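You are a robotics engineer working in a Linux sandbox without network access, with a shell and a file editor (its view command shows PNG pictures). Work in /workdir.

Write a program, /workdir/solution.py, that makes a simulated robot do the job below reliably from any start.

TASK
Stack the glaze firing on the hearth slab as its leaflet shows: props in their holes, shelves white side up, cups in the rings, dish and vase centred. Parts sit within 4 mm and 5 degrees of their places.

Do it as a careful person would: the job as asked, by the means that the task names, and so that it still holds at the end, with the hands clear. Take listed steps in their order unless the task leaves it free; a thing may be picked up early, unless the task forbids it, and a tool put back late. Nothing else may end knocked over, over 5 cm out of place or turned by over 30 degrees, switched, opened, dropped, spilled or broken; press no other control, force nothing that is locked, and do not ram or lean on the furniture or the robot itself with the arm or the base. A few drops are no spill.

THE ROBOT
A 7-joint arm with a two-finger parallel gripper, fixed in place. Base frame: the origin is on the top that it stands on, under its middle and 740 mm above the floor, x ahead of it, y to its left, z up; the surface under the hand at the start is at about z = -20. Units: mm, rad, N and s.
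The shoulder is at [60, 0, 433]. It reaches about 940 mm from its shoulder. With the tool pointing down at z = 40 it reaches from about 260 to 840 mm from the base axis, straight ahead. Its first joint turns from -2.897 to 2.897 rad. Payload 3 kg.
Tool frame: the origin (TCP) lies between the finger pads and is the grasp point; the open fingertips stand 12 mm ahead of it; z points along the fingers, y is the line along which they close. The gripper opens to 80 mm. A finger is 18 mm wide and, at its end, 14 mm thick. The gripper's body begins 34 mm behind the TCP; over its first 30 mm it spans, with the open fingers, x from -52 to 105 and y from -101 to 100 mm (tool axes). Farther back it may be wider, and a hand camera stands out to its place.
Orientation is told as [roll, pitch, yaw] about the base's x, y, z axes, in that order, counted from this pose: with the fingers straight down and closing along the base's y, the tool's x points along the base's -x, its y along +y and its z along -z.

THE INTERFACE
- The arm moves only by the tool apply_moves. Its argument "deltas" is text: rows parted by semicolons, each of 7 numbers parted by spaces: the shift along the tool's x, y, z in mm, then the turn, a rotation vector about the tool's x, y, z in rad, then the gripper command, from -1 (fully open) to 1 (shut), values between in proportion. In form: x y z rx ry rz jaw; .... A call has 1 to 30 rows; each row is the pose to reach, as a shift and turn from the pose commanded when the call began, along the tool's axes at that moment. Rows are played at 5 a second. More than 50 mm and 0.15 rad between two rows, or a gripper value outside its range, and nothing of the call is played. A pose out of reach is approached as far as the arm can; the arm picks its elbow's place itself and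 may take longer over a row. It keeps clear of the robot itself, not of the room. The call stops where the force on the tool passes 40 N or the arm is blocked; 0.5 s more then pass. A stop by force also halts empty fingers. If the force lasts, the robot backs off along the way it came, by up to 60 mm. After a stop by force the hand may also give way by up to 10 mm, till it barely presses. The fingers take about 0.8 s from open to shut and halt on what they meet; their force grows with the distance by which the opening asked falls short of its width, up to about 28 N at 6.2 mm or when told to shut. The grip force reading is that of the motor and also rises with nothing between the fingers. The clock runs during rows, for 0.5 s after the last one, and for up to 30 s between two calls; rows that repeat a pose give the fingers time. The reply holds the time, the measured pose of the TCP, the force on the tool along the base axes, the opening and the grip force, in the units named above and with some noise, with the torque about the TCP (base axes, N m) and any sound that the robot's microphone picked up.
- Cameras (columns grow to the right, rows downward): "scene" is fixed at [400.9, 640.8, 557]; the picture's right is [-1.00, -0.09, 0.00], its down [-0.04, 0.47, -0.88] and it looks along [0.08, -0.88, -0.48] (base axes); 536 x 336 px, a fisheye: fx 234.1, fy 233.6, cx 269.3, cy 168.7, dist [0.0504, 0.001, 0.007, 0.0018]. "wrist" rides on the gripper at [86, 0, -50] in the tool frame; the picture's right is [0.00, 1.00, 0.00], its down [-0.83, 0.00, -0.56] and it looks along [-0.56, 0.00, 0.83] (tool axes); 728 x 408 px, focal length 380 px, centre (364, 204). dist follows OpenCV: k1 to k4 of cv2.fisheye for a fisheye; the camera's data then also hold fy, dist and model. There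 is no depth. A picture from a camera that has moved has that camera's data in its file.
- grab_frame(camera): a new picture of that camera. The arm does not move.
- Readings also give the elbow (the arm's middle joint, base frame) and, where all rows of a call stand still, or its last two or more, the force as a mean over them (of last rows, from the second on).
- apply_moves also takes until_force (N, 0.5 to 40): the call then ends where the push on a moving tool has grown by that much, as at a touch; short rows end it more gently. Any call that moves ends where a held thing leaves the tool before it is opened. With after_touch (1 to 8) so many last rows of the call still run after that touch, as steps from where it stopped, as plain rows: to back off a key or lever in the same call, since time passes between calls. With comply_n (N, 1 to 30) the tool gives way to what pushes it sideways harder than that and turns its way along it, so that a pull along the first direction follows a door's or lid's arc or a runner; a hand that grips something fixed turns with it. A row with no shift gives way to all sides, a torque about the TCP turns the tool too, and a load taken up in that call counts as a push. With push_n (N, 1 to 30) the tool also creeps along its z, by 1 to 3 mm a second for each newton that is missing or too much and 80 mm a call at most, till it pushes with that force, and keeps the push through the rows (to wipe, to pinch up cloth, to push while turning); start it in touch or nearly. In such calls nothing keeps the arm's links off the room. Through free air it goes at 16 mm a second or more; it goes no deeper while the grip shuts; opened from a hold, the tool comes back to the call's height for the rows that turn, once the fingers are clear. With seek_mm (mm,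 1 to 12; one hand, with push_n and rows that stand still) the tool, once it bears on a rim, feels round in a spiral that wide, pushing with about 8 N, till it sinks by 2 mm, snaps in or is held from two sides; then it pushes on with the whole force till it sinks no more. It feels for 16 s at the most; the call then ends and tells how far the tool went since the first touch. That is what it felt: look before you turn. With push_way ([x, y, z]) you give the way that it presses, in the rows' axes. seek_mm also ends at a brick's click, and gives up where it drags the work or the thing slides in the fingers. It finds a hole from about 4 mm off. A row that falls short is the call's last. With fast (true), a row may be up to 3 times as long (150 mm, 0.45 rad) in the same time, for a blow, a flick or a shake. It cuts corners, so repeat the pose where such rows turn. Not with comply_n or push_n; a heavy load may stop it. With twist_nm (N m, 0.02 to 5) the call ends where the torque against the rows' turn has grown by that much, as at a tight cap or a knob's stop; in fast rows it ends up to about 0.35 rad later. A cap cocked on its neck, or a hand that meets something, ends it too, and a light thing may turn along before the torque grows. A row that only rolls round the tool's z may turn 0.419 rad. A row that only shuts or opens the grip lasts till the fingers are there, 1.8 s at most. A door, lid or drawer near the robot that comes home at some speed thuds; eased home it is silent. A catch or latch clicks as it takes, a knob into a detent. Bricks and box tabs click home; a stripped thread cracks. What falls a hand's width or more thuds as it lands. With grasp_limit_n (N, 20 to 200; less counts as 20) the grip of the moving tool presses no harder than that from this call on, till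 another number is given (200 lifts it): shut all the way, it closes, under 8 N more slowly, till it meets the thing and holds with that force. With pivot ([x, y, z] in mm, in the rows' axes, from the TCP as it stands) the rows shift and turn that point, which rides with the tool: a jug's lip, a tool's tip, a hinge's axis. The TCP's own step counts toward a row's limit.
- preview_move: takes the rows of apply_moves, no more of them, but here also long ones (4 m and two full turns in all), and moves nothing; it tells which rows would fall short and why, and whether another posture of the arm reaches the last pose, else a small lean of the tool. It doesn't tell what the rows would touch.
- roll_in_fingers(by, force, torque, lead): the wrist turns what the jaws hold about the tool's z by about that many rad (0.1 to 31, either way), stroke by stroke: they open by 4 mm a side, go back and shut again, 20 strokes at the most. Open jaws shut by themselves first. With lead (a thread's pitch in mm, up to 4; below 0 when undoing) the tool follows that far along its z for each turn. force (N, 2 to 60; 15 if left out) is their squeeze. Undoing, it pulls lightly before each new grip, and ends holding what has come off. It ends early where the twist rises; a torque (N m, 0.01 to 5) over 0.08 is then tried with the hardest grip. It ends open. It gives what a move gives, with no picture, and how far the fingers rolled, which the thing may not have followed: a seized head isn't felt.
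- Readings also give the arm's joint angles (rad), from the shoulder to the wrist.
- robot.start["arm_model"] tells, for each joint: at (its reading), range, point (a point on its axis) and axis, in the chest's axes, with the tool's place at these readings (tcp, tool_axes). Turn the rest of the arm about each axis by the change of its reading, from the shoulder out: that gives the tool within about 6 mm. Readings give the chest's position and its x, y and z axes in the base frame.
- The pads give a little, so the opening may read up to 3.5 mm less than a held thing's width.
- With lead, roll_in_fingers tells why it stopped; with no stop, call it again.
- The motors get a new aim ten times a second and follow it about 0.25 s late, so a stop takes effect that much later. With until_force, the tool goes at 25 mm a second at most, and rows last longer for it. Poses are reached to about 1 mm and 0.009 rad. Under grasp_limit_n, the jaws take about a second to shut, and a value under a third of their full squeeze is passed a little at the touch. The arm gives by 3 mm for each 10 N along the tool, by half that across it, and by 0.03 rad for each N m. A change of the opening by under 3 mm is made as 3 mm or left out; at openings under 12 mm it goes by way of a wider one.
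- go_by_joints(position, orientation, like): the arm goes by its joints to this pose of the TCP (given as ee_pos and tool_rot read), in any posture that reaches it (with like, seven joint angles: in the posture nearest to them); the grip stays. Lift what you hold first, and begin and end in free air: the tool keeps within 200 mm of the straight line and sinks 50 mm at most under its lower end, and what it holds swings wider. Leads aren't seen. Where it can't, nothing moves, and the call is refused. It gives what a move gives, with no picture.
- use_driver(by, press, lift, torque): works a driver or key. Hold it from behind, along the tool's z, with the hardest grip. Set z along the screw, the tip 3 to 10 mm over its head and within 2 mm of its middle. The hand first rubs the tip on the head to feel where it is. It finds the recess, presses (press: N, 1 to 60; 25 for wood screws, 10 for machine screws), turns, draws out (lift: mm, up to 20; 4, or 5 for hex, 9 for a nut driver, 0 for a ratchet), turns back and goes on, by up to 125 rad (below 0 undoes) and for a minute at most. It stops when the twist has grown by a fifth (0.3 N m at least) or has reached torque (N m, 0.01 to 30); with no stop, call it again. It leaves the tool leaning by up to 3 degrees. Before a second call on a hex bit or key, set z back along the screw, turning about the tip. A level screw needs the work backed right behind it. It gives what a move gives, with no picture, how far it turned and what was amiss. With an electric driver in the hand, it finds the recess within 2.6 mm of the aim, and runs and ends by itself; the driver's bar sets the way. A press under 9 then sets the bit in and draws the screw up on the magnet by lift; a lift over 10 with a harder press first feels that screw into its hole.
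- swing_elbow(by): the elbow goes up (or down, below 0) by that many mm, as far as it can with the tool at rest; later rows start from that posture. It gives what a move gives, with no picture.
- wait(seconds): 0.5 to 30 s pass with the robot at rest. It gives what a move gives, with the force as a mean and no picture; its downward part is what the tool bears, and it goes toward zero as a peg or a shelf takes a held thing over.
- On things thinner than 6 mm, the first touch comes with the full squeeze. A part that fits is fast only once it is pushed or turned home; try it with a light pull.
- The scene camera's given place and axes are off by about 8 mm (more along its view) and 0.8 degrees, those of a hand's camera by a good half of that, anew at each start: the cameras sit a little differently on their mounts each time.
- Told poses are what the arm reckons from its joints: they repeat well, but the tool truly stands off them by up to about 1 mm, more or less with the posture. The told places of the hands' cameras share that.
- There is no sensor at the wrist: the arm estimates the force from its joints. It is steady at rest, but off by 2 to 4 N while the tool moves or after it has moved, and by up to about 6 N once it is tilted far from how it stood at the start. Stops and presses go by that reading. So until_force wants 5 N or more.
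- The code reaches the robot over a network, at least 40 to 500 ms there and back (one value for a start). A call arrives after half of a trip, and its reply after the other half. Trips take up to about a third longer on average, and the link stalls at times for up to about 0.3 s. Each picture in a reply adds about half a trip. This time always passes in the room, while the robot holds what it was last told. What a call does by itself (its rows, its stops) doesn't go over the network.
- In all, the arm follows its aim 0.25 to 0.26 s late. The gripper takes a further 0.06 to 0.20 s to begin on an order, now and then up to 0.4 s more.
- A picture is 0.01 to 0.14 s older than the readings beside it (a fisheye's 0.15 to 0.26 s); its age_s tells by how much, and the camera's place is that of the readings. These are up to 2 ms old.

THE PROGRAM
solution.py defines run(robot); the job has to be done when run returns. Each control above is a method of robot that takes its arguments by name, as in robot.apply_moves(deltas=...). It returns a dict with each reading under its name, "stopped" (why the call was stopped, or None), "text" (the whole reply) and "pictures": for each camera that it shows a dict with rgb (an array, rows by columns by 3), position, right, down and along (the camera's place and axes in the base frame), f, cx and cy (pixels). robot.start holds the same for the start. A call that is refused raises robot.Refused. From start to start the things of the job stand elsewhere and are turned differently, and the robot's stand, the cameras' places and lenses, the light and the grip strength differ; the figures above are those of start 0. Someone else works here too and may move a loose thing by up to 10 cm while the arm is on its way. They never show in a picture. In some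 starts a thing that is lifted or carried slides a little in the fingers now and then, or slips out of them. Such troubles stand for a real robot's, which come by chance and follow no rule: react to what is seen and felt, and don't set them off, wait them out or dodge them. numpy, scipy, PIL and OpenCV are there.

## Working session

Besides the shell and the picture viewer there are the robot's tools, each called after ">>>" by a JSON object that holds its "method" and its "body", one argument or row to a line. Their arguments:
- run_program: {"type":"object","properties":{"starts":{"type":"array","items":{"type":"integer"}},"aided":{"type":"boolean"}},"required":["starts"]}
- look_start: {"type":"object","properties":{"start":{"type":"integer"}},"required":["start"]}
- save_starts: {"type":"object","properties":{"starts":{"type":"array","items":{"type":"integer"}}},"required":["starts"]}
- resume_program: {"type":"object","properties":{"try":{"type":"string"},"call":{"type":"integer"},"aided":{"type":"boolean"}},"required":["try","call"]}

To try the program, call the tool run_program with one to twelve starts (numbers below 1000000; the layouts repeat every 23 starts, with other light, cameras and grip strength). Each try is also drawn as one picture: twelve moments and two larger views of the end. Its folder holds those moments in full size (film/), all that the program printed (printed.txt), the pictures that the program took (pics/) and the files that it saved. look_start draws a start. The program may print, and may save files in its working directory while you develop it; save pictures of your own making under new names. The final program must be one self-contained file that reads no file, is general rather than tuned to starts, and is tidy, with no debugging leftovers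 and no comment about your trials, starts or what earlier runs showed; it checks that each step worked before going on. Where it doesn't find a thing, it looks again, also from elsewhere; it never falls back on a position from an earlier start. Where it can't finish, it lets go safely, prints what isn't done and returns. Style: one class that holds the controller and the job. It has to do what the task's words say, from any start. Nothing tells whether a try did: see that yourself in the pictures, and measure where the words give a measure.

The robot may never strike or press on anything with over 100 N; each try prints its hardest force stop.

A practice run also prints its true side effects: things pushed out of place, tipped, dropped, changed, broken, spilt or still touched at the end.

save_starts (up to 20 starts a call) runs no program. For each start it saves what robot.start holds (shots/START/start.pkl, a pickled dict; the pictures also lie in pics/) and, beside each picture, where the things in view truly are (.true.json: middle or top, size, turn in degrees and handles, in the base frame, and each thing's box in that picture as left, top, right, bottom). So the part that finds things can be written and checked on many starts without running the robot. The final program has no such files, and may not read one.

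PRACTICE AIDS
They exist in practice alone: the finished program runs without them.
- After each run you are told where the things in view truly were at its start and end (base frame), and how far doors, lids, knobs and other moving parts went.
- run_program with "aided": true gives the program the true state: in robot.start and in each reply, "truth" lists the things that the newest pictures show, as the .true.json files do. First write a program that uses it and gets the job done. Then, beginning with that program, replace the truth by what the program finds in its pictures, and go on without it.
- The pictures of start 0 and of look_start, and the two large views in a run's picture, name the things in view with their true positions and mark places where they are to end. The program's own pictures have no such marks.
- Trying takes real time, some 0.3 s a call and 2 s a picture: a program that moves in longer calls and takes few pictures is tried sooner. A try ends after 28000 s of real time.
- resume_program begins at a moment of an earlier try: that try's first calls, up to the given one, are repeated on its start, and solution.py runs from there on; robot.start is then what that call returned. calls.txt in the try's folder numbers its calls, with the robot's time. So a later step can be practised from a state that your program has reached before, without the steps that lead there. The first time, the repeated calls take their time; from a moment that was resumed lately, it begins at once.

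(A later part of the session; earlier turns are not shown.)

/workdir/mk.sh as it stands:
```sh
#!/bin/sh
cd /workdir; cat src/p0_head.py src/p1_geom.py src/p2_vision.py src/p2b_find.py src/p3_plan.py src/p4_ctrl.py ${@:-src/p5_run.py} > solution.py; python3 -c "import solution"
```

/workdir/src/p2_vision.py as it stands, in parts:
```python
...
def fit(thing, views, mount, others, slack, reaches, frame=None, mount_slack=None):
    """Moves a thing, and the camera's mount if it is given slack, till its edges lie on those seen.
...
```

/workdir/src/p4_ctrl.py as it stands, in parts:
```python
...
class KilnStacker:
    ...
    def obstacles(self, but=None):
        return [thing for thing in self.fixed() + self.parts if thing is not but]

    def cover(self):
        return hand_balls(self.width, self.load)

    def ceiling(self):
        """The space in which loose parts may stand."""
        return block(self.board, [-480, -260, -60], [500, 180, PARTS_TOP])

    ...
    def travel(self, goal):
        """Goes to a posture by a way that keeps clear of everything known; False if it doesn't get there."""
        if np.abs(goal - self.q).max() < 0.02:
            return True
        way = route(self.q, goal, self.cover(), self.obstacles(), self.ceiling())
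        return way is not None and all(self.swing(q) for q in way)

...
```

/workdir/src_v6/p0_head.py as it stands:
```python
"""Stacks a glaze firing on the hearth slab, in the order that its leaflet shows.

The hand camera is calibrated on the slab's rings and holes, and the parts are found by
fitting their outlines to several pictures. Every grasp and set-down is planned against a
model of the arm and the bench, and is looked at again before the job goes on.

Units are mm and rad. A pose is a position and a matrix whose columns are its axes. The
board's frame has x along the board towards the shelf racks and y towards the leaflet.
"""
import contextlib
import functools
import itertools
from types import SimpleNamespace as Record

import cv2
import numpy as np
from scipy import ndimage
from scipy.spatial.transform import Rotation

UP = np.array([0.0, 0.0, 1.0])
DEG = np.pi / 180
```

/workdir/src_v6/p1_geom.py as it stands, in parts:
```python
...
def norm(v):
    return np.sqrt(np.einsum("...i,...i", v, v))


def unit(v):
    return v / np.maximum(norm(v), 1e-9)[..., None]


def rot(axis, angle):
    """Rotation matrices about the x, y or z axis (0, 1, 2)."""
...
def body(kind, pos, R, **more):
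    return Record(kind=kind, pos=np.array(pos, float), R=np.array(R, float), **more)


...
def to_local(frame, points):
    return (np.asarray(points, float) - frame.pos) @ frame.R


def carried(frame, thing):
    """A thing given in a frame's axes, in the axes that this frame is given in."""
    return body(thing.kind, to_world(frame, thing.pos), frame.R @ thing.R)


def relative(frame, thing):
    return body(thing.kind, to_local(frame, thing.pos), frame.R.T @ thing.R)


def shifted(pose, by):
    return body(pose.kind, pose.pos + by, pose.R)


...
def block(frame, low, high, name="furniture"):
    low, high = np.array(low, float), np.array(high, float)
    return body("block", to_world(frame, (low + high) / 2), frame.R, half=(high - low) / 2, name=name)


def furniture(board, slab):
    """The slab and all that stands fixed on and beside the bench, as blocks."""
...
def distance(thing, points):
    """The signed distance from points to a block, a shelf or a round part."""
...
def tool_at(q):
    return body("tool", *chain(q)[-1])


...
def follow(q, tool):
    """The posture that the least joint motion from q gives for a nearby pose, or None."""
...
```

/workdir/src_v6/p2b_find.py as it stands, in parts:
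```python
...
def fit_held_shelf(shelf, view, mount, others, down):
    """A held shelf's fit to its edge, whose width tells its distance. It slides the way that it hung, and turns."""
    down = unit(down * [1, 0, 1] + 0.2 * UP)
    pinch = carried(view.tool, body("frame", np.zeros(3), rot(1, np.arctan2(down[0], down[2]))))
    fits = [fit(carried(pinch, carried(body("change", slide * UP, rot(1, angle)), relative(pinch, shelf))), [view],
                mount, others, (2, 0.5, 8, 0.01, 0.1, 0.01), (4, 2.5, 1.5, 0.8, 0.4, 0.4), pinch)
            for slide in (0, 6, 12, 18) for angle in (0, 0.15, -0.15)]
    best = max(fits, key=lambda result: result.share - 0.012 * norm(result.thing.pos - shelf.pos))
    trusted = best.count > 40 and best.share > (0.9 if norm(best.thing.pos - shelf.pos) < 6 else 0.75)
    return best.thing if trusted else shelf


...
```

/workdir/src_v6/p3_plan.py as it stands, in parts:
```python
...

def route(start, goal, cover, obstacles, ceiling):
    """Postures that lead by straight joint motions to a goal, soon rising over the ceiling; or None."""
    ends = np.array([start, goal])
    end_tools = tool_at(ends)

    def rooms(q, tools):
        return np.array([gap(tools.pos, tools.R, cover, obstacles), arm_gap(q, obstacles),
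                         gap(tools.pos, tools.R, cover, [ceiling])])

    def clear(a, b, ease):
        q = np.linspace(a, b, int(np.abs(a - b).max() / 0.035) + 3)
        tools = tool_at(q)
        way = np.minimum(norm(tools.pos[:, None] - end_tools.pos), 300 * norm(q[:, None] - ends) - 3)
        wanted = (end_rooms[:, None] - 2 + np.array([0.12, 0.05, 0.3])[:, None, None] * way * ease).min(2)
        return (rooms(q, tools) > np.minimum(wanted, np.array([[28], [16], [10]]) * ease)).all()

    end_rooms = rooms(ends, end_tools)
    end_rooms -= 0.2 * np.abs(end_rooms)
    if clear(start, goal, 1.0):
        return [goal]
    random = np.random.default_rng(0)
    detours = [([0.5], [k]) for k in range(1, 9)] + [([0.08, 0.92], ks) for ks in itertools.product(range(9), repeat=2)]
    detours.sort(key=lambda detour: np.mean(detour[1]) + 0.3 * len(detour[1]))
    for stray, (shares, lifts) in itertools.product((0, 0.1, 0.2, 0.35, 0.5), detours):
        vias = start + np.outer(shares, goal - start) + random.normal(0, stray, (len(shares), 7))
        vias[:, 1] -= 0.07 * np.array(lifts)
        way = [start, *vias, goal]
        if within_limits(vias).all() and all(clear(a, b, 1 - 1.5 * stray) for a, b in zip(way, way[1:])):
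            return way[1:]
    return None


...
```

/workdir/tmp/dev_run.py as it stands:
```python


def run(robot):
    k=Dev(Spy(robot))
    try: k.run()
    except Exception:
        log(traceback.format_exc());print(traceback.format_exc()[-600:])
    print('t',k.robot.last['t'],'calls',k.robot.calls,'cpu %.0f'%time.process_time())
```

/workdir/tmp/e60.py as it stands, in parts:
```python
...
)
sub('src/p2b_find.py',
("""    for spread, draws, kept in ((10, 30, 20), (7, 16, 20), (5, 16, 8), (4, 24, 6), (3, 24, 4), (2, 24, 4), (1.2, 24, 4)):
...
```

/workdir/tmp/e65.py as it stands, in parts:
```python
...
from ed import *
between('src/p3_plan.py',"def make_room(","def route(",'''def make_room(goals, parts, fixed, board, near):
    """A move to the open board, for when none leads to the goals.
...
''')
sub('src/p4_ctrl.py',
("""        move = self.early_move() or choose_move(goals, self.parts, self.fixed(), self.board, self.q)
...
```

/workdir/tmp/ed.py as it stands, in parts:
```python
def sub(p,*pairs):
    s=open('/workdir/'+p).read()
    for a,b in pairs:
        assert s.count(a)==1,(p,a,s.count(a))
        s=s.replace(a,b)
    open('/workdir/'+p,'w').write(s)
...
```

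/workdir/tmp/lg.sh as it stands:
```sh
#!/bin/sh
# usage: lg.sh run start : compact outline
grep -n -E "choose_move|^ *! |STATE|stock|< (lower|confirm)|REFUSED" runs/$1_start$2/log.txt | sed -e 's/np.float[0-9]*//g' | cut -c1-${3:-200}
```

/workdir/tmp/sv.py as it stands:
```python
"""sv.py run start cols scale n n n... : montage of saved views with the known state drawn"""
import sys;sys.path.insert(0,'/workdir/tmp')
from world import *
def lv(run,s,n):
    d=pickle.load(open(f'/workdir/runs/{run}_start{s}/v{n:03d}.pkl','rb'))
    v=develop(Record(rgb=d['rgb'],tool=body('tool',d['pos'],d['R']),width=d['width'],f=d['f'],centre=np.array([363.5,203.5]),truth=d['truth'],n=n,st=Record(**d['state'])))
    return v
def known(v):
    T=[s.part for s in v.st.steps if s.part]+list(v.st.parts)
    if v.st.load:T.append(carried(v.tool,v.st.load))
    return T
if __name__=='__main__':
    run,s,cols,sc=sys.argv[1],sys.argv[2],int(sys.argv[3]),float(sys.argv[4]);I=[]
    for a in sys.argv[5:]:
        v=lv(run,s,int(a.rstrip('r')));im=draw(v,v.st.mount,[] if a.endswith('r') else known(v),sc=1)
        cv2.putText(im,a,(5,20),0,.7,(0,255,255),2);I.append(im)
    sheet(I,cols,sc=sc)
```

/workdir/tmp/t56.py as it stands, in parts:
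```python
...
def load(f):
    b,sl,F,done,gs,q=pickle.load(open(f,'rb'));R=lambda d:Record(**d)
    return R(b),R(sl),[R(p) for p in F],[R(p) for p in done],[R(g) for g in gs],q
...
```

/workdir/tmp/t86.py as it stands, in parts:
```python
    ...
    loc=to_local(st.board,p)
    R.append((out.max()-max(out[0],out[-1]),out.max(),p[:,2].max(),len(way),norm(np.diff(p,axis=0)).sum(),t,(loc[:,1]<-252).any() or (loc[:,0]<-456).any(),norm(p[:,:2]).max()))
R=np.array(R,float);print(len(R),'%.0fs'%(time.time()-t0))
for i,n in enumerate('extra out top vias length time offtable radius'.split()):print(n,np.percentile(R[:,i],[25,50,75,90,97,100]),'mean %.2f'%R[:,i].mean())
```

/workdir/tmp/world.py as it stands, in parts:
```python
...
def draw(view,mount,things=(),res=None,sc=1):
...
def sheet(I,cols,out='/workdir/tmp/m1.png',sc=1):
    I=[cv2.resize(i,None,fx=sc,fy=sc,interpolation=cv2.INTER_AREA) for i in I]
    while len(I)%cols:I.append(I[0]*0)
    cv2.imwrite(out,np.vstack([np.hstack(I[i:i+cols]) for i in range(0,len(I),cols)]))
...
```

```bash
cd /workdir; export OMP_NUM_THREADS=1; cp -r src src_v7; python3 - <<'E'
import sys; sys.path.insert(0,'tmp')
from ed import sub
sub('src/p3_plan.py',('''def route(start, goal, cover, obstacles, ceiling):
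    """Postures that lead by straight joint motions to a goal, soon rising over the ceiling; or None."""
''','''def route(start, goal, cover, obstacles, ceiling, area=None):
    """Postures that lead by straight joint motions to a goal, soon rising over the ceiling; or None.

    If an area is given, the tool goes no farther out of it than it is at the ends.
    """
'''),('''        tools = tool_at(q)
        way = np.minimum(''','''        tools = tool_at(q)
        if area and distance(area, tools.pos).max() > max(distance(area, end_tools.pos).max(), 0) + 8:
            return False
        way = np.minimum('''),('''    end_rooms = rooms(ends, end_tools)
''','''    def raised(q, lift):
        straight_up = follow(q, shifted(tool_at(q), 45 * lift * UP)) if area else None
        return q - 0.07 * lift * np.eye(7)[1] if straight_up is None else straight_up

    end_rooms = rooms(ends, end_tools)
'''),('''    for stray, (shares, lifts) in itertools.product((0, 0.1, 0.2, 0.35, 0.5), detours):
        vias = start + np.outer(shares, goal - start) + random.normal(0, stray, (len(shares), 7))
        vias[:, 1] -= 0.07 * np.array(lifts)
''','''    for stray, (shares, lifts) in itertools.product((0, 0.1) if area else (0, 0.1, 0.2, 0.35, 0.5), detours):
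        vias = start + np.outer(shares, goal - start) + random.normal(0, stray, (len(shares), 7))
        vias = np.array([raised(via, lift) for via, lift in zip(vias, lifts)])
'''))
E
sed -i 's/^    way=route(.*$/    way=route(*args,block(st.board,[-370,-130,-100],[370,130,2000]));fb=way is None;way=way or route(*args)/; s/norm(p\[:,:2\]).max()))/norm(p[:,:2]).max(),fb))/; s/offtable radius/offtable radius fallback/' tmp/t86.py; python3 tmp/t86.py 0 2 > tmp/o1.txt & python3 tmp/t86.py 1 2; wait; cat tmp/o1.txt
```

```text
206 48s
extra [0.   0.   0.   0.   0.   1.83] mean 0.01
out [ 0.    0.    0.   19.99 37.87 64.13] mean 4.02
top [178.21 217.11 277.01 316.12 367.76 606.99] mean 230.89
vias [3. 3. 3. 3. 3. 3.] mean 2.85
length [ 279.55  387.16  480.52  547.11  705.91 1201.34] mean 396.91
time [0.08 0.14 0.29 0.47 0.65 1.89] mean 0.23
offtable [0. 0. 0. 0. 0. 0.] mean 0.00
radius [645.   704.77 782.31 813.32 869.5  925.88] mean 711.58
fallback [0. 0. 0. 0. 0. 0.] mean 0.00
206 50s
extra [0.   0.   0.   0.   0.   2.63] mean 0.02
out [ 0.    0.    0.   30.58 35.09 64.47] mean 5.13
top [166.53 186.92 269.53 312.09 354.07 605.93] mean 220.00
vias [3. 3. 3. 3. 3. 3.] mean 2.83
length [ 254.23  373.89  487.03  557.03  676.82 1118.28] mean 382.30
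time [0.08 0.14 0.27 0.5  0.86 2.37] mean 0.24
offtable [0. 0. 0. 0. 0. 0.] mean 0.00
radius [647.46 719.52 787.29 824.76 850.25 921.09] mean 720.44
fallback [0. 0. 0. 0. 0. 0.] mean 0.00
```

```bash
cd /workdir; export OMP_NUM_THREADS=1; python3 - <<'E'
import sys; sys.path.insert(0,'tmp')
from ed import sub
sub('src/p4_ctrl.py',('''        """Goes to a posture by a way that keeps clear of everything known; False if it doesn't get there."""
        if np.abs(goal - self.q).max() < 0.02:
            return True
        way = route(self.q, goal, self.cover(), self.obstacles(), self.ceiling())
''','''        """Goes to a posture, clear of all that is known and with a load over the board; False if it doesn't."""
        if np.abs(goal - self.q).max() < 0.02:
            return True
        task = self.q, goal, self.cover(), self.obstacles(), self.ceiling()
        way = (self.load and route(*task, block(self.board, [-370, -130, -60], [370, 130, 2000]))) or route(*task)
'''))
E
awk 'length>120{print FILENAME": "FNR": "length}' src/*; tmp/lg.sh 028 119 150 | grep -v STATE; grep -n "< look_round\|^> search\|^ > search" runs/028_start119/log.txt | wc -l
```

```text
77:   stock slab slab[537.5 325.5  17. ][-0.  0.  1.] placed [] missing {}
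92:    . choose_move move tall[586.  552.5  -6.6][-0.95  0.3  -0.  ] -> tall[689.4  32.    5.6][-0.87  0.5   0.  ] cost 10.2 lean 90 291.2s
149:   stock slab slab[537.5 325.5  17. ][-0.  0.  1.] placed [] missing {}
164:    . choose_move move tall[676.2  10.2   5.8][-0.87  0.5  -0.  ] -> tall[492.2 280.2  52. ][0. 0. 1.] cost 4.0 lean 70 13.1s
215:< confirm True
217:    . choose_move move tall[417.8 392.9  31. ][0. 0. 1.] -> tall[599.3 308.9  52. ][0. 0. 1.] cost 0.6 lean 0 10.1s
268:< confirm True
270:    . choose_move move tall[333.1 541.2  31. ][0. 0. 1.] -> tall[520.9 387.3  52. ][0. 0. 1.] cost 0.9 lean 10 2.6s
326:< confirm True
328:    . choose_move move cup[622.4 114.5  12.5][0. 0. 1.] -> cup[493.1 337.4  37.5][0. 0. 1.] cost 0.3 lean 0 10.2s
388:< confirm True
390:    . choose_move move cup[717.9 174.8  12.5][0. 0. 1.] -> cup[549.4 281.1  37.5][0. 0. 1.] cost 0.5 lean 0 7.8s
450:< confirm True
452:    . choose_move move cup[807.9 233.4  12.5][0. 0. 1.] -> cup[570.  358.   37.5][0. 0. 1.] cost 1.4 lean 10 2.5s
534:   stock slab slab[537.5 325.5  17. ][-0.  0.  1.] placed [('tall', '[0.2 0.2 0. ]t0'), ('tall', '[-0.7 -0.1  0. ]t0'), ('tall', '[-0.1 -0.7  0. ]
543:    . choose_move move shelf[241.5 432.7  71.4][0.7  0.69 0.17] -> shelf[537.5 325.5  92. ][0. 0. 1.] cost 5.7 lean 90 1.6s
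618:   stock slab slab[537.5 325.5  17. ][-0.  0.  1.] placed [('tall', '[0.2 0.2 0. ]t0'), ('tall', '[-1.7  0.9  0. ]t2'), ('tall', '[-0.1 -0.7  0. ]
627:    . choose_move move shelf[542.4 327.8  94.8][ 0.04 -0.01  1.  ] -> shelf[537.5 325.5  92. ][0. 0. 1.] cost 7.6 lean 90 1.6s
702:   stock slab slab[537.5 325.5  17. ][-0.  0.  1.] placed [('tall', '[0.2 0.2 0. ]t0'), ('tall', '[-1.7  0.9  0. ]t2'), ('tall', '[-0.1 -0.7  0. ]
711:    . choose_move move shelf[542.4 328.4  95. ][ 0.04 -0.01  1.  ] -> shelf[537.5 325.5  92. ][0. 0. 1.] cost 7.6 lean 90 1.6s
786:   stock slab slab[537.5 325.5  17. ][-0.  0.  1.] placed [('tall', '[0.2 0.2 0. ]t0'), ('tall', '[ 0.3 -0.1  0. ]t0'), ('tall', '[-0.1 -0.7  0. ]
795:    . choose_move move shelf[542.3 327.8  96.3][ 0. -0.  1.] -> shelf[537.5 325.5  92. ][0. 0. 1.] cost 7.1 lean 90 2.1s
870:   stock slab slab[537.5 325.5  17. ][-0.  0.  1.] placed [('tall', '[0.2 0.2 0. ]t0'), ('tall', '[-0.7 -0.1  0. ]t0'), ('tall', '[-0.1 -0.7  0. ]
878:    . choose_move move short[457.6 435.1  18.5][0. 0. 1.] -> short[492.2 280.2 119.5][0. 0. 1.] cost 1.1 lean 10 3.2s
931:< confirm True
933:    . choose_move move short[669.1 404.8  18.5][0. 0. 1.] -> short[599.3 308.9 119.5][0. 0. 1.] cost 1.1 lean 0 5.6s
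987:< confirm True
989:    . choose_move move short[561.6 479.7  18.5][0. 0. 1.] -> short[520.9 387.3 119.5][0. 0. 1.] cost 0.4 lean 0 1.2s
1045:< confirm True
1047:    . choose_move move dish[822.9  47.1   7. ][0. 0. 1.] -> dish[537.5 325.5 112. ][0. 0. 1.] cost 1.0 lean 10 7.4s
1123:   stock slab slab[537.5 325.5  17. ][-0.  0.  1.] placed [('tall', '[0.2 0.2 0. ]t0'), ('tall', '[-0.7 -0.1  0. ]t0'), ('tall', '[-0.1 -0.7  0. 
1127:    . choose_move move shelf[301.8 493.   71.6][0.7  0.7  0.17] -> shelf[537.5 325.5 147. ][0. 0. 1.] cost 2.0 lean 90 1.1s
1199:   stock slab slab[537.5 325.5  17. ][-0.  0.  1.] placed [('tall', '[0.2 0.2 0. ]t0'), ('tall', '[-0.7 -0.1  0. ]t0'), ('tall', '[-0.1 -0.7  0. 
1202:    . choose_move move vase[734.9 275.2  33. ][0. 0. 1.] -> vase[537.5 325.5 193. ][0. 0. 1.] cost 0.5 lean 0 2.5s
1266:   stock slab slab[537.5 325.5  17. ][-0.  0.  1.] placed [('tall', '[0.2 0.2 0. ]t0'), ('tall', '[-0.7 -0.1  0. ]t0'), ('tall', '[-0.1 -0.7  0. 
19
```

```bash
cd /workdir; sed -n '543,626p' runs/028_start119/log.txt | sed -e 's/np.float[0-9]*//g' | grep -v "wait\|joints" | cut -c1-170 | grep -v "match \(cup\|dish\|vase\|short\)"; grep -n "fit_held_shelf\|   load shelf\|< stack_shift\|< touch_down" runs/028_start119/log.txt | awk -F: '$1>626 && $1<870' | cut -c1-150
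```

```text
    . choose_move move shelf[241.5 432.7  71.4][0.7  0.69 0.17] -> shelf[537.5 325.5  92. ][0. 0. 1.] cost 5.7 lean 90 1.6s
> take move shelf[241.5 432.7  71.4][0.7  0.69 0.17] -> shelf[537.5 325.5  92. ][0. 0. 1.] cost 5.7 lean 90
      #247 t491.7 moves1 [596.5 291.9 234.6] w23.6 F [-0.4  0.8  0.3]   
 > sighted_shift shelf[241.5 432.7  71.4][0.7  0.69 0.17]
      pic v58
    . match shelf [ 0.3 -0.1 -0. ] n60 s1.00 [-0.2  0.6  0.4]t80
 < sighted_shift [ 0.29 -0.14 -0.01]
      #251 t501.4 moves13 [234.4 425.3 128.7] w23.6 F [-1.1  0.3 -1.5]   
 > sighted_shift shelf[241.5 432.7  71.4][0.7  0.69 0.17]
      pic v59
    . match shelf [ 0.3 -0.4 -0. ] n150 s0.91 [-0.2  0.3  0.4]t80
 < sighted_shift [ 0.29 -0.39 -0.  ]
      #254 t504.7 moves1 [234.6 425.6 128.9] w9.9 F [ 1.2  1.5 -1.1]   
      #255 t506.2 moves4 [232.8 423.6 142. ] w9.9 F [ 1.1  1.1 -5.9]   
      #256 t507.8 moves4 [225.1 417.5 196.8] w9.9 F [-0.2  0.1 -5. ]   
> put move shelf[241.5 432.7  71.4][0.7  0.69 0.17] -> shelf[537.5 325.5  92. ][0. 0. 1.] cost 5.7 lean 90 True
 > lower stand tool[576.6 286.3 111.7][-0.7   0.7  -0.16] q[ 0.17  1.22  0.03  1.24  0.97  1.79 -1.  ] open68 True
      pic v60
    . fit_held_shelf shelf[536.8 328.1 137.5][-0.11  0.11  0.99] 1.0s
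   load shelf[-1.2 -0.2 58.7][0. 1. 0.] change [1.39 0.01] err [ 0.8  1.1 -0.5]t9
  > stack_shift v60 [536.33 326.66 102.72]
    . match tall [-0.5 -0.4 -0. ] n50 s0.92 [-0.3 -0.1 -0. ]t0
    . match tall [ 0.  -0.6 -0. ] n43 s0.95 [ 0.3 -0.7 -0. ]t0
    . match tall [-0.1  0.6  0. ] n89 s0.87 [-0.2 -0.1  0. ]t0
  < stack_shift [-0.19  0.03 -0.  ]
      #262 t522.0 moves6 [576.3 285.3 122.3] w9.9 F [-0.3 -2.2 -3.1]   
      pic v61
    . fit_held_shelf shelf[530.8 323.9 112.9][-0.12  0.1   0.99] 1.2s
   load shelf[ 4.8 -0.4 60.2][0.01 1.   0.01] change [6.17 0.06] err [-5.2 -2.1 -0.1]t9
  > stack_shift v61 [536.33 326.66 102.72]
    . match tall [-0.8 -0.3  0.1] n57 s0.96 [-0.6 -0.1  0.1]t0
    . match tall [ 0.  -0.5 -0. ] n29 s0.96 [ 0.3 -0.6 -0. ]t0
    . match tall [-0.2  0.7  0.1] n76 s0.89 [-0.2 -0.   0.1]t0
  < stack_shift [-0.33  0.08  0.  ]
  > touch_down tool[579.3 285.6 112. ][-0.66  0.74 -0.15] [0. 0. 1.]
      #265 t527.8 moves10 [579.8 285.7 111.6] w9.9 F [-0.6 -3.5  1.7]   
  < touch_down -0.3851701969191481
 > release 68.1313074548256
      #266 t533.0 moves17 [580.1 285.7 111.2] w68.8 F [-1.4 -2.5  0.8]   
      #267 t534.4 moves3 [592.2 270.7 113.3] w68.8 F [-1.5 -1.   1.2]   
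      #268 t535.9 moves3 [627.1 233.9 120.8] w68.8 F [-0.9 -2.4  0.2]   
> inspect_stack
 > look_round [537.49 325.49  92.  ] 270
      #269 t537.2 moves1 [627.  234.  120.7] w79.8 F [-0.8 -2.4  0.3]   
      pic v62
      pic v63
      pic v64
 < look_round [v62 v63 v64]
 > search [v62 v63 v64]
    . match slab [ 0.1 -0.2 -0. ] n88 s0.95 [ 3.5  3.3 12. ]t0
    . match slab [ 0.3  0.2 -0. ] n30 s0.97 [ 3.8  3.7 12. ]t0
    . match slab [-0.1 -0.1 -0. ] n28 s1.00 [ 3.4  3.4 12. ]t0
    . match slab [ 0.1 -0.3 -0. ] n29 s0.97 [ 3.6  3.1 12. ]t0
    . match shelf [ 2.2  1.5 -0.2] n672 s0.30 [-2.3 -1.  -3.2]t2
    . match shelf [-0.1 -0.2  1. ] n42 s0.98 [-0.3  0.8  1.6]t80
   stock slab slab[537.5 325.5  17. ][-0.  0.  1.] placed [('tall', '[0.2 0.2 0. ]t0'), ('tall', '[-1.7  0.9  0. ]t2'), ('tall', '[-0.1 -0.7  0. ]t0'), ('cup', '[0.1 0.4 
      shelf[301.8 493.   71.6][0.7  0.7  0.17] s0.90 True [-0.2  1.   0.6]t80
      short[561.6 479.7  18.5][0. 0. 1.] s0.90 True [ 0.6  0.7 -0.5]t0
      short[457.6 435.1  18.5][0. 0. 1.] s0.90 True [ 0.6  0.1 -0.5]t0
      short[669.1 404.8  18.5][0. 0. 1.] s0.88 True [ 0.1  0.8 -0.5]t0
      dish[822.9  47.1   7. ][0. 0. 1.] s0.95 True [0.9 0.1 0. ]t0
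      vase[734.9 275.2  33. ][0. 0. 1.] s0.83 True [-0.1  0.2  0. ]t0
      shelf[542.4 327.8  94.8][ 0.04 -0.01  1.  ] s0.90 True [ 0.4 -0.2 -0.2]t2
STATE 280 cpu 439
652:    . fit_held_shelf shelf[536.6 328.8 137.4][-0.11  0.11  0.99] 1.0s
653:   load shelf[-1.3 -0.3 59.3][-0.  1.  0.] change [1.81 0.01] err [0.6 0.8 0.4]t9
658:  < stack_shift [ 0.13 -0.17 -0.  ]
662:    . fit_held_shelf shelf[530.9 323.2 113. ][-0.12  0.1   0.99] 1.1s
663:   load shelf[ 4.9 -0.4 60.9][0.02 1.   0.01] change [6.45 0.06] err [-5.1 -2.8 -0. ]t9
668:  < stack_shift [-0.16  0.08  0.  ]
671:  < touch_down -0.271940869403025
736:    . fit_held_shelf shelf[535.9 328.2 137.4][-0.11  0.11  0.99] 1.0s
737:   load shelf[-1.  -0.3 59.2][-0.  1.  0.] change [2.01 0.01] err [0.9 1.2 0.4]t9
742:  < stack_shift [-0.06  0.12  0.  ]
746:    . fit_held_shelf shelf[531.2 323.6 112.8][-0.13  0.1   0.99] 1.1s
747:   load shelf[ 5.1 -0.5 60.7][0.01 1.   0.01] change [6.31 0.06] err [-4.8 -2.4 -0.2]t9
752:  < stack_shift [ 0.03 -0.    0.  ]
755:  < touch_down -0.9929935610725238
820:    . fit_held_shelf shelf[535.9 327.7 137.4][-0.11  0.11  0.99] 0.8s
821:   load shelf[-0.1 -0.3 58.9][-0.  1.  0.] change [1.37 0.02] err [ 0.9  0.7 -0.6]t9
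826:  < stack_shift [ 0.12 -0.03 -0.  ]
830:    . fit_held_shelf shelf[535.9 326.6 113. ][-0.11  0.11  0.99] 1.1s
831:   load shelf[-0.  -0.3 59.1][-0.  1.  0.] change [0.2 0. ] err [-0.1  0.6  0. ]t9
836:  < stack_shift [-0.16  0.18  0.  ]
839:  < touch_down -0.7471964116870566
```

```bash
cd /workdir; export OMP_NUM_THREADS=1; cat > tmp/t87.py <<'E'
import sys;sys.path.insert(0,'/workdir/tmp')
from sv import *
I=[]
for n in sys.argv[3:]:
    v=lv(sys.argv[1],sys.argv[2],int(n));st=v.st
    others=furniture(st.board,st.slab)+[s.part for s in st.steps if s.part]+st.parts
    shelf=carried(v.tool,st.load);down=unit(st.hung*[1,0,1]+0.2*UP)
    pinch=carried(v.tool,body("frame",np.zeros(3),rot(1,np.arctan2(down[0],down[2]))))
    fits=[fit(carried(pinch,carried(body("change",slide*UP,rot(1,angle)),relative(pinch,shelf))),[v],st.mount,others,(2,0.5,8,0.01,0.1,0.01),(4,2.5,1.5,0.8,0.4,0.4),pinch) for slide in (0,6,12,18) for angle in (0,0.15,-0.15)]
    for f in fits: print(n,relative(v.tool,f.thing).pos,'%.3f'%f.share,f.count)
    best=max(fits,key=lambda r:r.share-0.012*norm(r.thing.pos-shelf.pos))
    I+=[draw(v,st.mount,[],sc=1),draw(v,st.mount,[best.thing],sc=1)]
sheet(I,2)
E
python3 tmp/t87.py 028 119 60 61
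```

```text
60 [-1.28 -0.16 58.54] 1.000 152
60 [-4.97 -0.13 51.97] 0.846 136
60 [-1.33 -0.16 58.5 ] 1.000 152
60 [-1.27 -0.16 58.56] 1.000 152
60 [-1.22 -0.16 58.6 ] 1.000 152
60 [-1.3  -0.16 58.52] 1.000 152
60 [-1.26 -0.16 58.57] 1.000 152
60 [-1.22 -0.16 58.62] 1.000 152
60 [-1.3  -0.17 58.52] 1.000 152
60 [-1.25 -0.16 58.58] 1.000 152
60 [-1.2  -0.16 58.65] 1.000 152
60 [-1.3  -0.17 58.51] 1.000 152
61 [ 4.42 -0.38 59.95] 0.812 144
61 [ 1.88 -0.9  55.11] 0.660 126
61 [ 1.52 -0.81 54.72] 0.627 126
61 [ 5.45 -0.84 60.58] 0.711 142
61 [ 4.77 -0.42 60.17] 0.833 144
61 [ 1.64 -0.87 54.76] 0.627 126
61 [ 1.65 -0.94 54.9 ] 0.644 126
61 [ 4.86 -0.42 60.25] 0.833 144
61 [ 4.51 -0.41 59.93] 0.812 144
61 [ 4.73 -0.44 60.12] 0.826 144
61 [ 2.87 -1.38 56.09] 0.666 124
61 [ 4.62 -0.44 59.94] 0.819 144
```

View /workdir/tmp/m1.png

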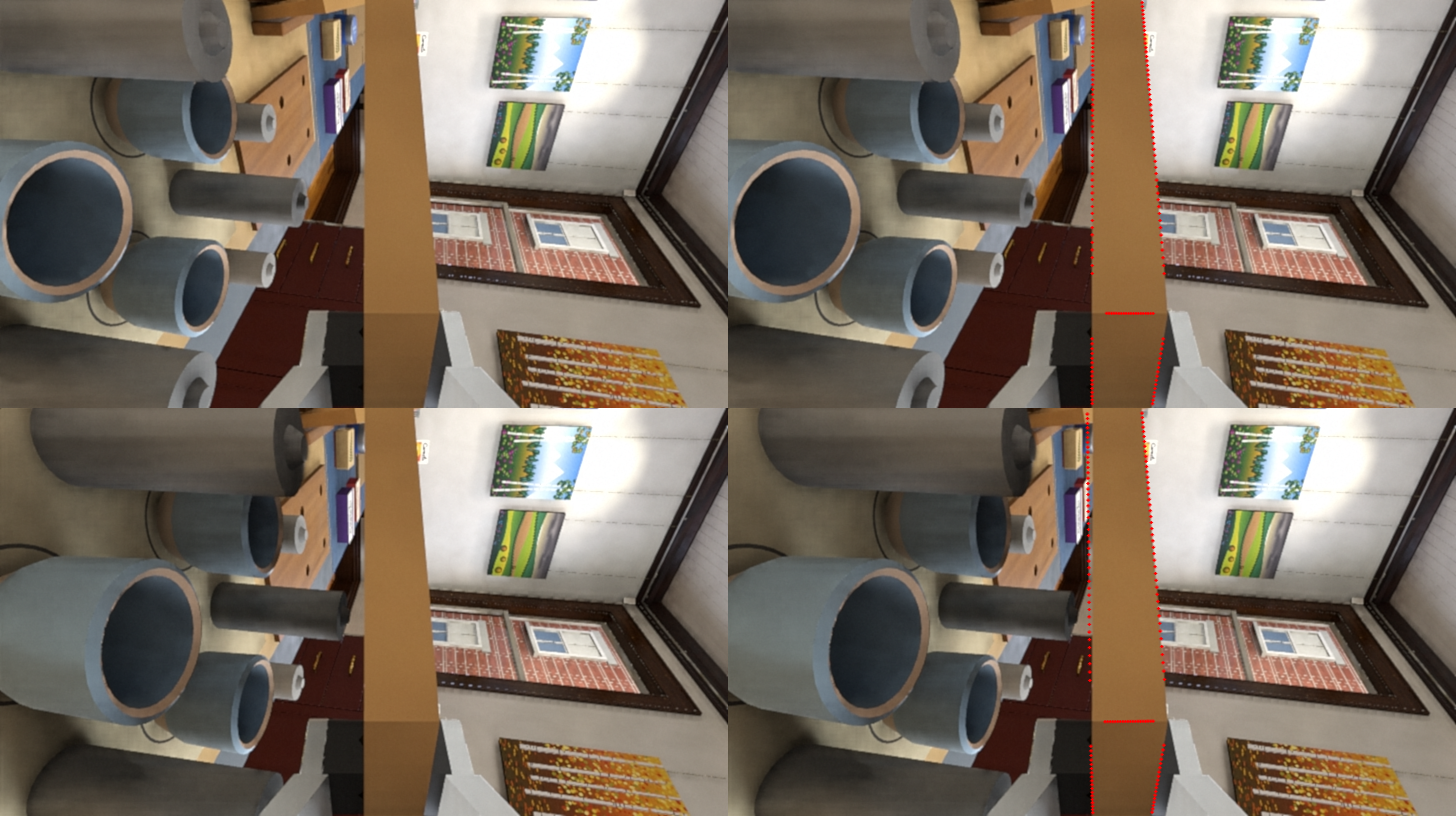

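```bash
cd /workdir; export OMP_NUM_THREADS=1; cat > tmp/t88.py <<'E'
import sys,re;sys.path.insert(0,'/workdir/tmp')
from sv import *
import os
if not os.path.exists('/workdir/tmp/heldshelf.pkl'):
    L=[]
    for d in sorted(glob.glob('/workdir/runs/02[0-9]_start*')):
        run,s=re.findall(r'(\d+)_start(\d+)',d)[0]
        for f in sorted(glob.glob(d+'/v*.pkl')):
            x=pickle.load(open(f,'rb'))
            if x['state']['load'] is not None and x['state']['load'].kind=='shelf' and x['truth']:L.append((run,s,int(f[-7:-4])))
    pickle.dump(L,open('/workdir/tmp/heldshelf.pkl','wb'))
L=pickle.load(open('/workdir/tmp/heldshelf.pkl','rb'));E=[]
ns={};exec(''.join(open('/workdir/src_v7/'+f).read() for f in('p0_head.py','p1_geom.py','p2_vision.py','p2b_find.py')),ns)
for run,s,n in L[int(sys.argv[1])::int(sys.argv[2])]:
    v=lv(run,s,n);st=v.st
    others=furniture(st.board,st.slab)+[x.part for x in st.steps if x.part]+st.parts
    shelf=carried(v.tool,st.load)
    T=[np.array(t['centre']) for t in v.truth if t['name']=='kiln shelf']
    if not T:continue
    t=min(T,key=lambda t:norm(t-shelf.pos))
    if norm(t-shelf.pos)>30:continue
    a=ns['fit_held_shelf'](shelf,v,st.mount,others,st.hung);b=fit_held_shelf(shelf,v,st.mount,others,st.hung)
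    e=[norm((x.pos-t)[:2]) for x in (shelf,a,b)];E.append(e)
    if max(e)>2.6:print(run,s,n,np.round(e,1))
E=np.array(E);print(len(E),E.mean(0),np.percentile(E,90,axis=0),E.max(0))
E
python3 - <<'E'
import sys; sys.path.insert(0,'tmp')
from ed import sub
sub('src/p2b_find.py',('''                mount, others, (2, 0.5, 8, 0.01, 0.1, 0.01), (4, 2.5, 1.5, 0.8, 0.4, 0.4), pinch)
            for slide in (0, 6, 12, 18) for angle in (0, 0.15, -0.15)]
''','''                mount, others, (2, 0.5, 8, 0.01, 0.1, 0.01), (*wide, 0.8, 0.4, 0.4), pinch)
            for slide in (0, 6, 12, 18) for angle in (0, 0.15, -0.15) for wide in ((), (4, 2.5, 1.5))]
'''))
E
python3 tmp/t88.py 500 501; python3 tmp/t88.py 0 2 > tmp/o1.txt & python3 tmp/t88.py 1 2; wait; cat tmp/o1.txt
```

```text
020 67 85 [20.4 19.7 19.7]
020 76 57 [2.7 3.  2.9]
023 100 62 [3.3 4.4 4.4]
023 100 104 [4.3 4.3 4.3]
023 106 63 [1.1 4.  4. ]
023 75 61 [3.1 0.4 0.4]
027 114 58 [4.2 4.1 4.3]
028 115 89 [2.7 0.7 0.7]
028 117 60 [12.   1.5  1.5]
028 119 61 [1.1 5.6 1.1]
028 119 68 [0.6 5.9 0.6]
028 119 75 [1.1 5.4 1. ]
028 125 66 [12.2  1.8  1.8]
93 [1.63 1.51 1.36] [2.51 2.3  1.83] [20.43 19.69 19.7 ]
020 48 60 [8.  1.5 0.7]
020 62 53 [2.5 2.8 2.8]
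020 67 84 [20.5 20.4 20.4]
020 76 56 [3.  2.3 2.3]
020 79 62 [13.8  1.2  1.2]
023 100 63 [4.9 4.8 4.8]
023 100 105 [4.9 5.1 5.1]
023 106 64 [4.3 1.4 1.3]
027 114 59 [4.7 4.8 4.8]
028 121 60 [3.1 1.1 0.1]
028 122 58 [9.4 0.6 0.6]
93 [1.74 1.37 1.34] [2.93 1.97 1.97] [20.55 20.42 20.41]/workdir/tmp/t88.py:25: RuntimeWarning: Mean of empty slice.
  E=np.array(E);print(len(E),E.mean(0),np.percentile(E,90,axis=0),E.max(0))
numpy/_core/_methods.py:144: RuntimeWarning: invalid value encountered in scalar divide
  ret = ret.dtype.type(ret / rcount)
Traceback (most recent call last):
  File "/workdir/tmp/t88.py", line 25, in <module>
    E=np.array(E);print(len(E),E.mean(0),np.percentile(E,90,axis=0),E.max(0))
                                         ~~~~~~~~~~~~~^^^^^^^^^^^^^
IndexError: index -1 is out of bounds for axis 0 with size 0
```

```bash
cd /workdir; export OMP_NUM_THREADS=1; cat > tmp/t89.py <<'E'
import sys;sys.path.insert(0,'/workdir/tmp')
from sv import *
I=[]
for a in sys.argv[1:]:
    run,s,n=a.split(':');v=lv(run,s,int(n));st=v.st
    others=furniture(st.board,st.slab)+[s.part for s in st.steps if s.part]+st.parts
    shelf=carried(v.tool,st.load);down=unit(st.hung*[1,0,1]+0.2*UP)
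    t=min((t for t in v.truth if t['name']=='kiln shelf'),key=lambda t:norm(np.array(t['centre'])-shelf.pos))
    pinch=carried(v.tool,body("frame",np.zeros(3),rot(1,np.arctan2(down[0],down[2]))))
    fits=[fit(carried(pinch,carried(body("change",slide*UP,rot(1,angle)),relative(pinch,shelf))),[v],st.mount,others,(2,0.5,8,0.01,0.1,0.01),(*w,0.8,0.4,0.4),pinch) for slide in (0,6,12,18) for angle in (0,0.15,-0.15) for w in ((),(4,2.5,1.5))]
    fits.sort(key=lambda r:-r.share+0.012*norm(r.thing.pos-shelf.pos))
    print(a,'known',st.load.pos,'true',to_local(v.tool,t['centre']),'hung',st.hung,'mount',st.mount[:3])
    for f in fits[:2]+[max(fits,key=lambda f:f.share)]: print('   ',relative(v.tool,f.thing).pos,'%.3f'%f.share,f.count)
    I+=[draw(v,st.mount,[fits[0].thing],sc=1)]
sheet(I,2,sc=.9)
E
python3 tmp/t89.py 020:67:84 023:100:62 023:106:63 027:114:58
```

```text
020:67:84 known [14.3  -0.31 77.54] true [34.47 -1.39 81.4 ] hung [ 0.7  -0.17  0.7 ] mount [-1.11  0.12  0.68]
    [14.41 -0.3  77.68] 0.982 112
    [14.41 -0.3  77.68] 0.973 112
    [15.73 -0.32 78.12] 0.982 114
023:100:62 known [-0.27  0.   60.52] true [ 2.74  2.93 59.56] hung [-0.26  0.17  0.95] mount [  8.71   0.16 -10.26]
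    [ 1.42 -0.03 63.35] 0.975 200
    [ 1.3  -0.05 63.24] 0.965 201
    [ 1.42 -0.03 63.35] 0.975 200
023:106:63 known [ 0.41  0.   60.56] true [-0.61 -0.25 60.85] hung [-0.25  0.17  0.95] mount [-0.97  2.03  2.58]
    [ 2.56  0.69 63.42] 0.964 144
    [ 2.41  0.7  63.22] 0.957 144
    [ 2.56  0.69 63.42] 0.964 144
027:114:58 known [-0.31  0.   70.1 ] true [ 3.83 -0.8  70.82] hung [ 0.49 -0.17  0.85] mount [ 6.87 -3.06 -8.85]
    [ 7.02 -0.08 73.59] 0.984 128
    [ 6.85 -0.09 73.48] 0.969 128
    [ 7.02 -0.08 73.59] 0.984 128
```

View /workdir/tmp/m1.png

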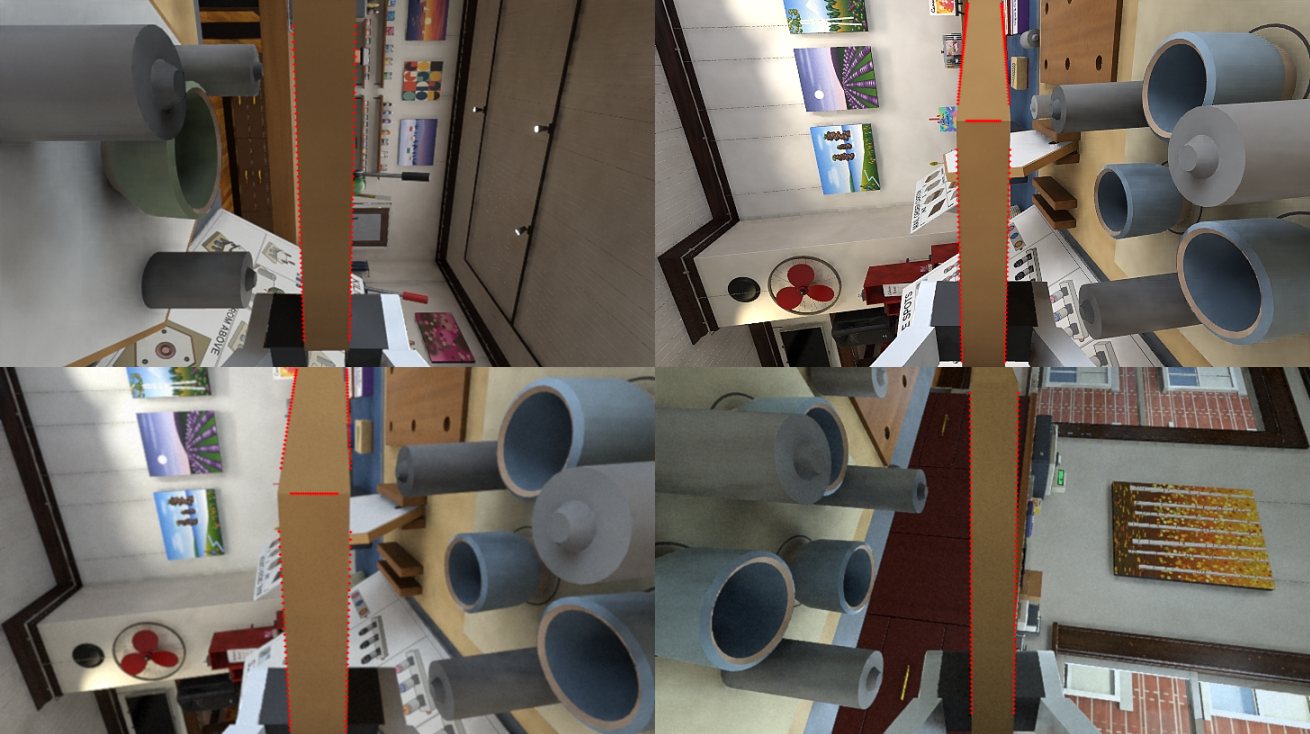

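```bash
cd /workdir; export OMP_NUM_THREADS=1; awk 'length>120{print FILENAME": "FNR": "length}' src/*; ./mk.sh tmp/dev_lib.py tmp/dev_run.py; rm -f log.txt
```

```text
(no output)
```

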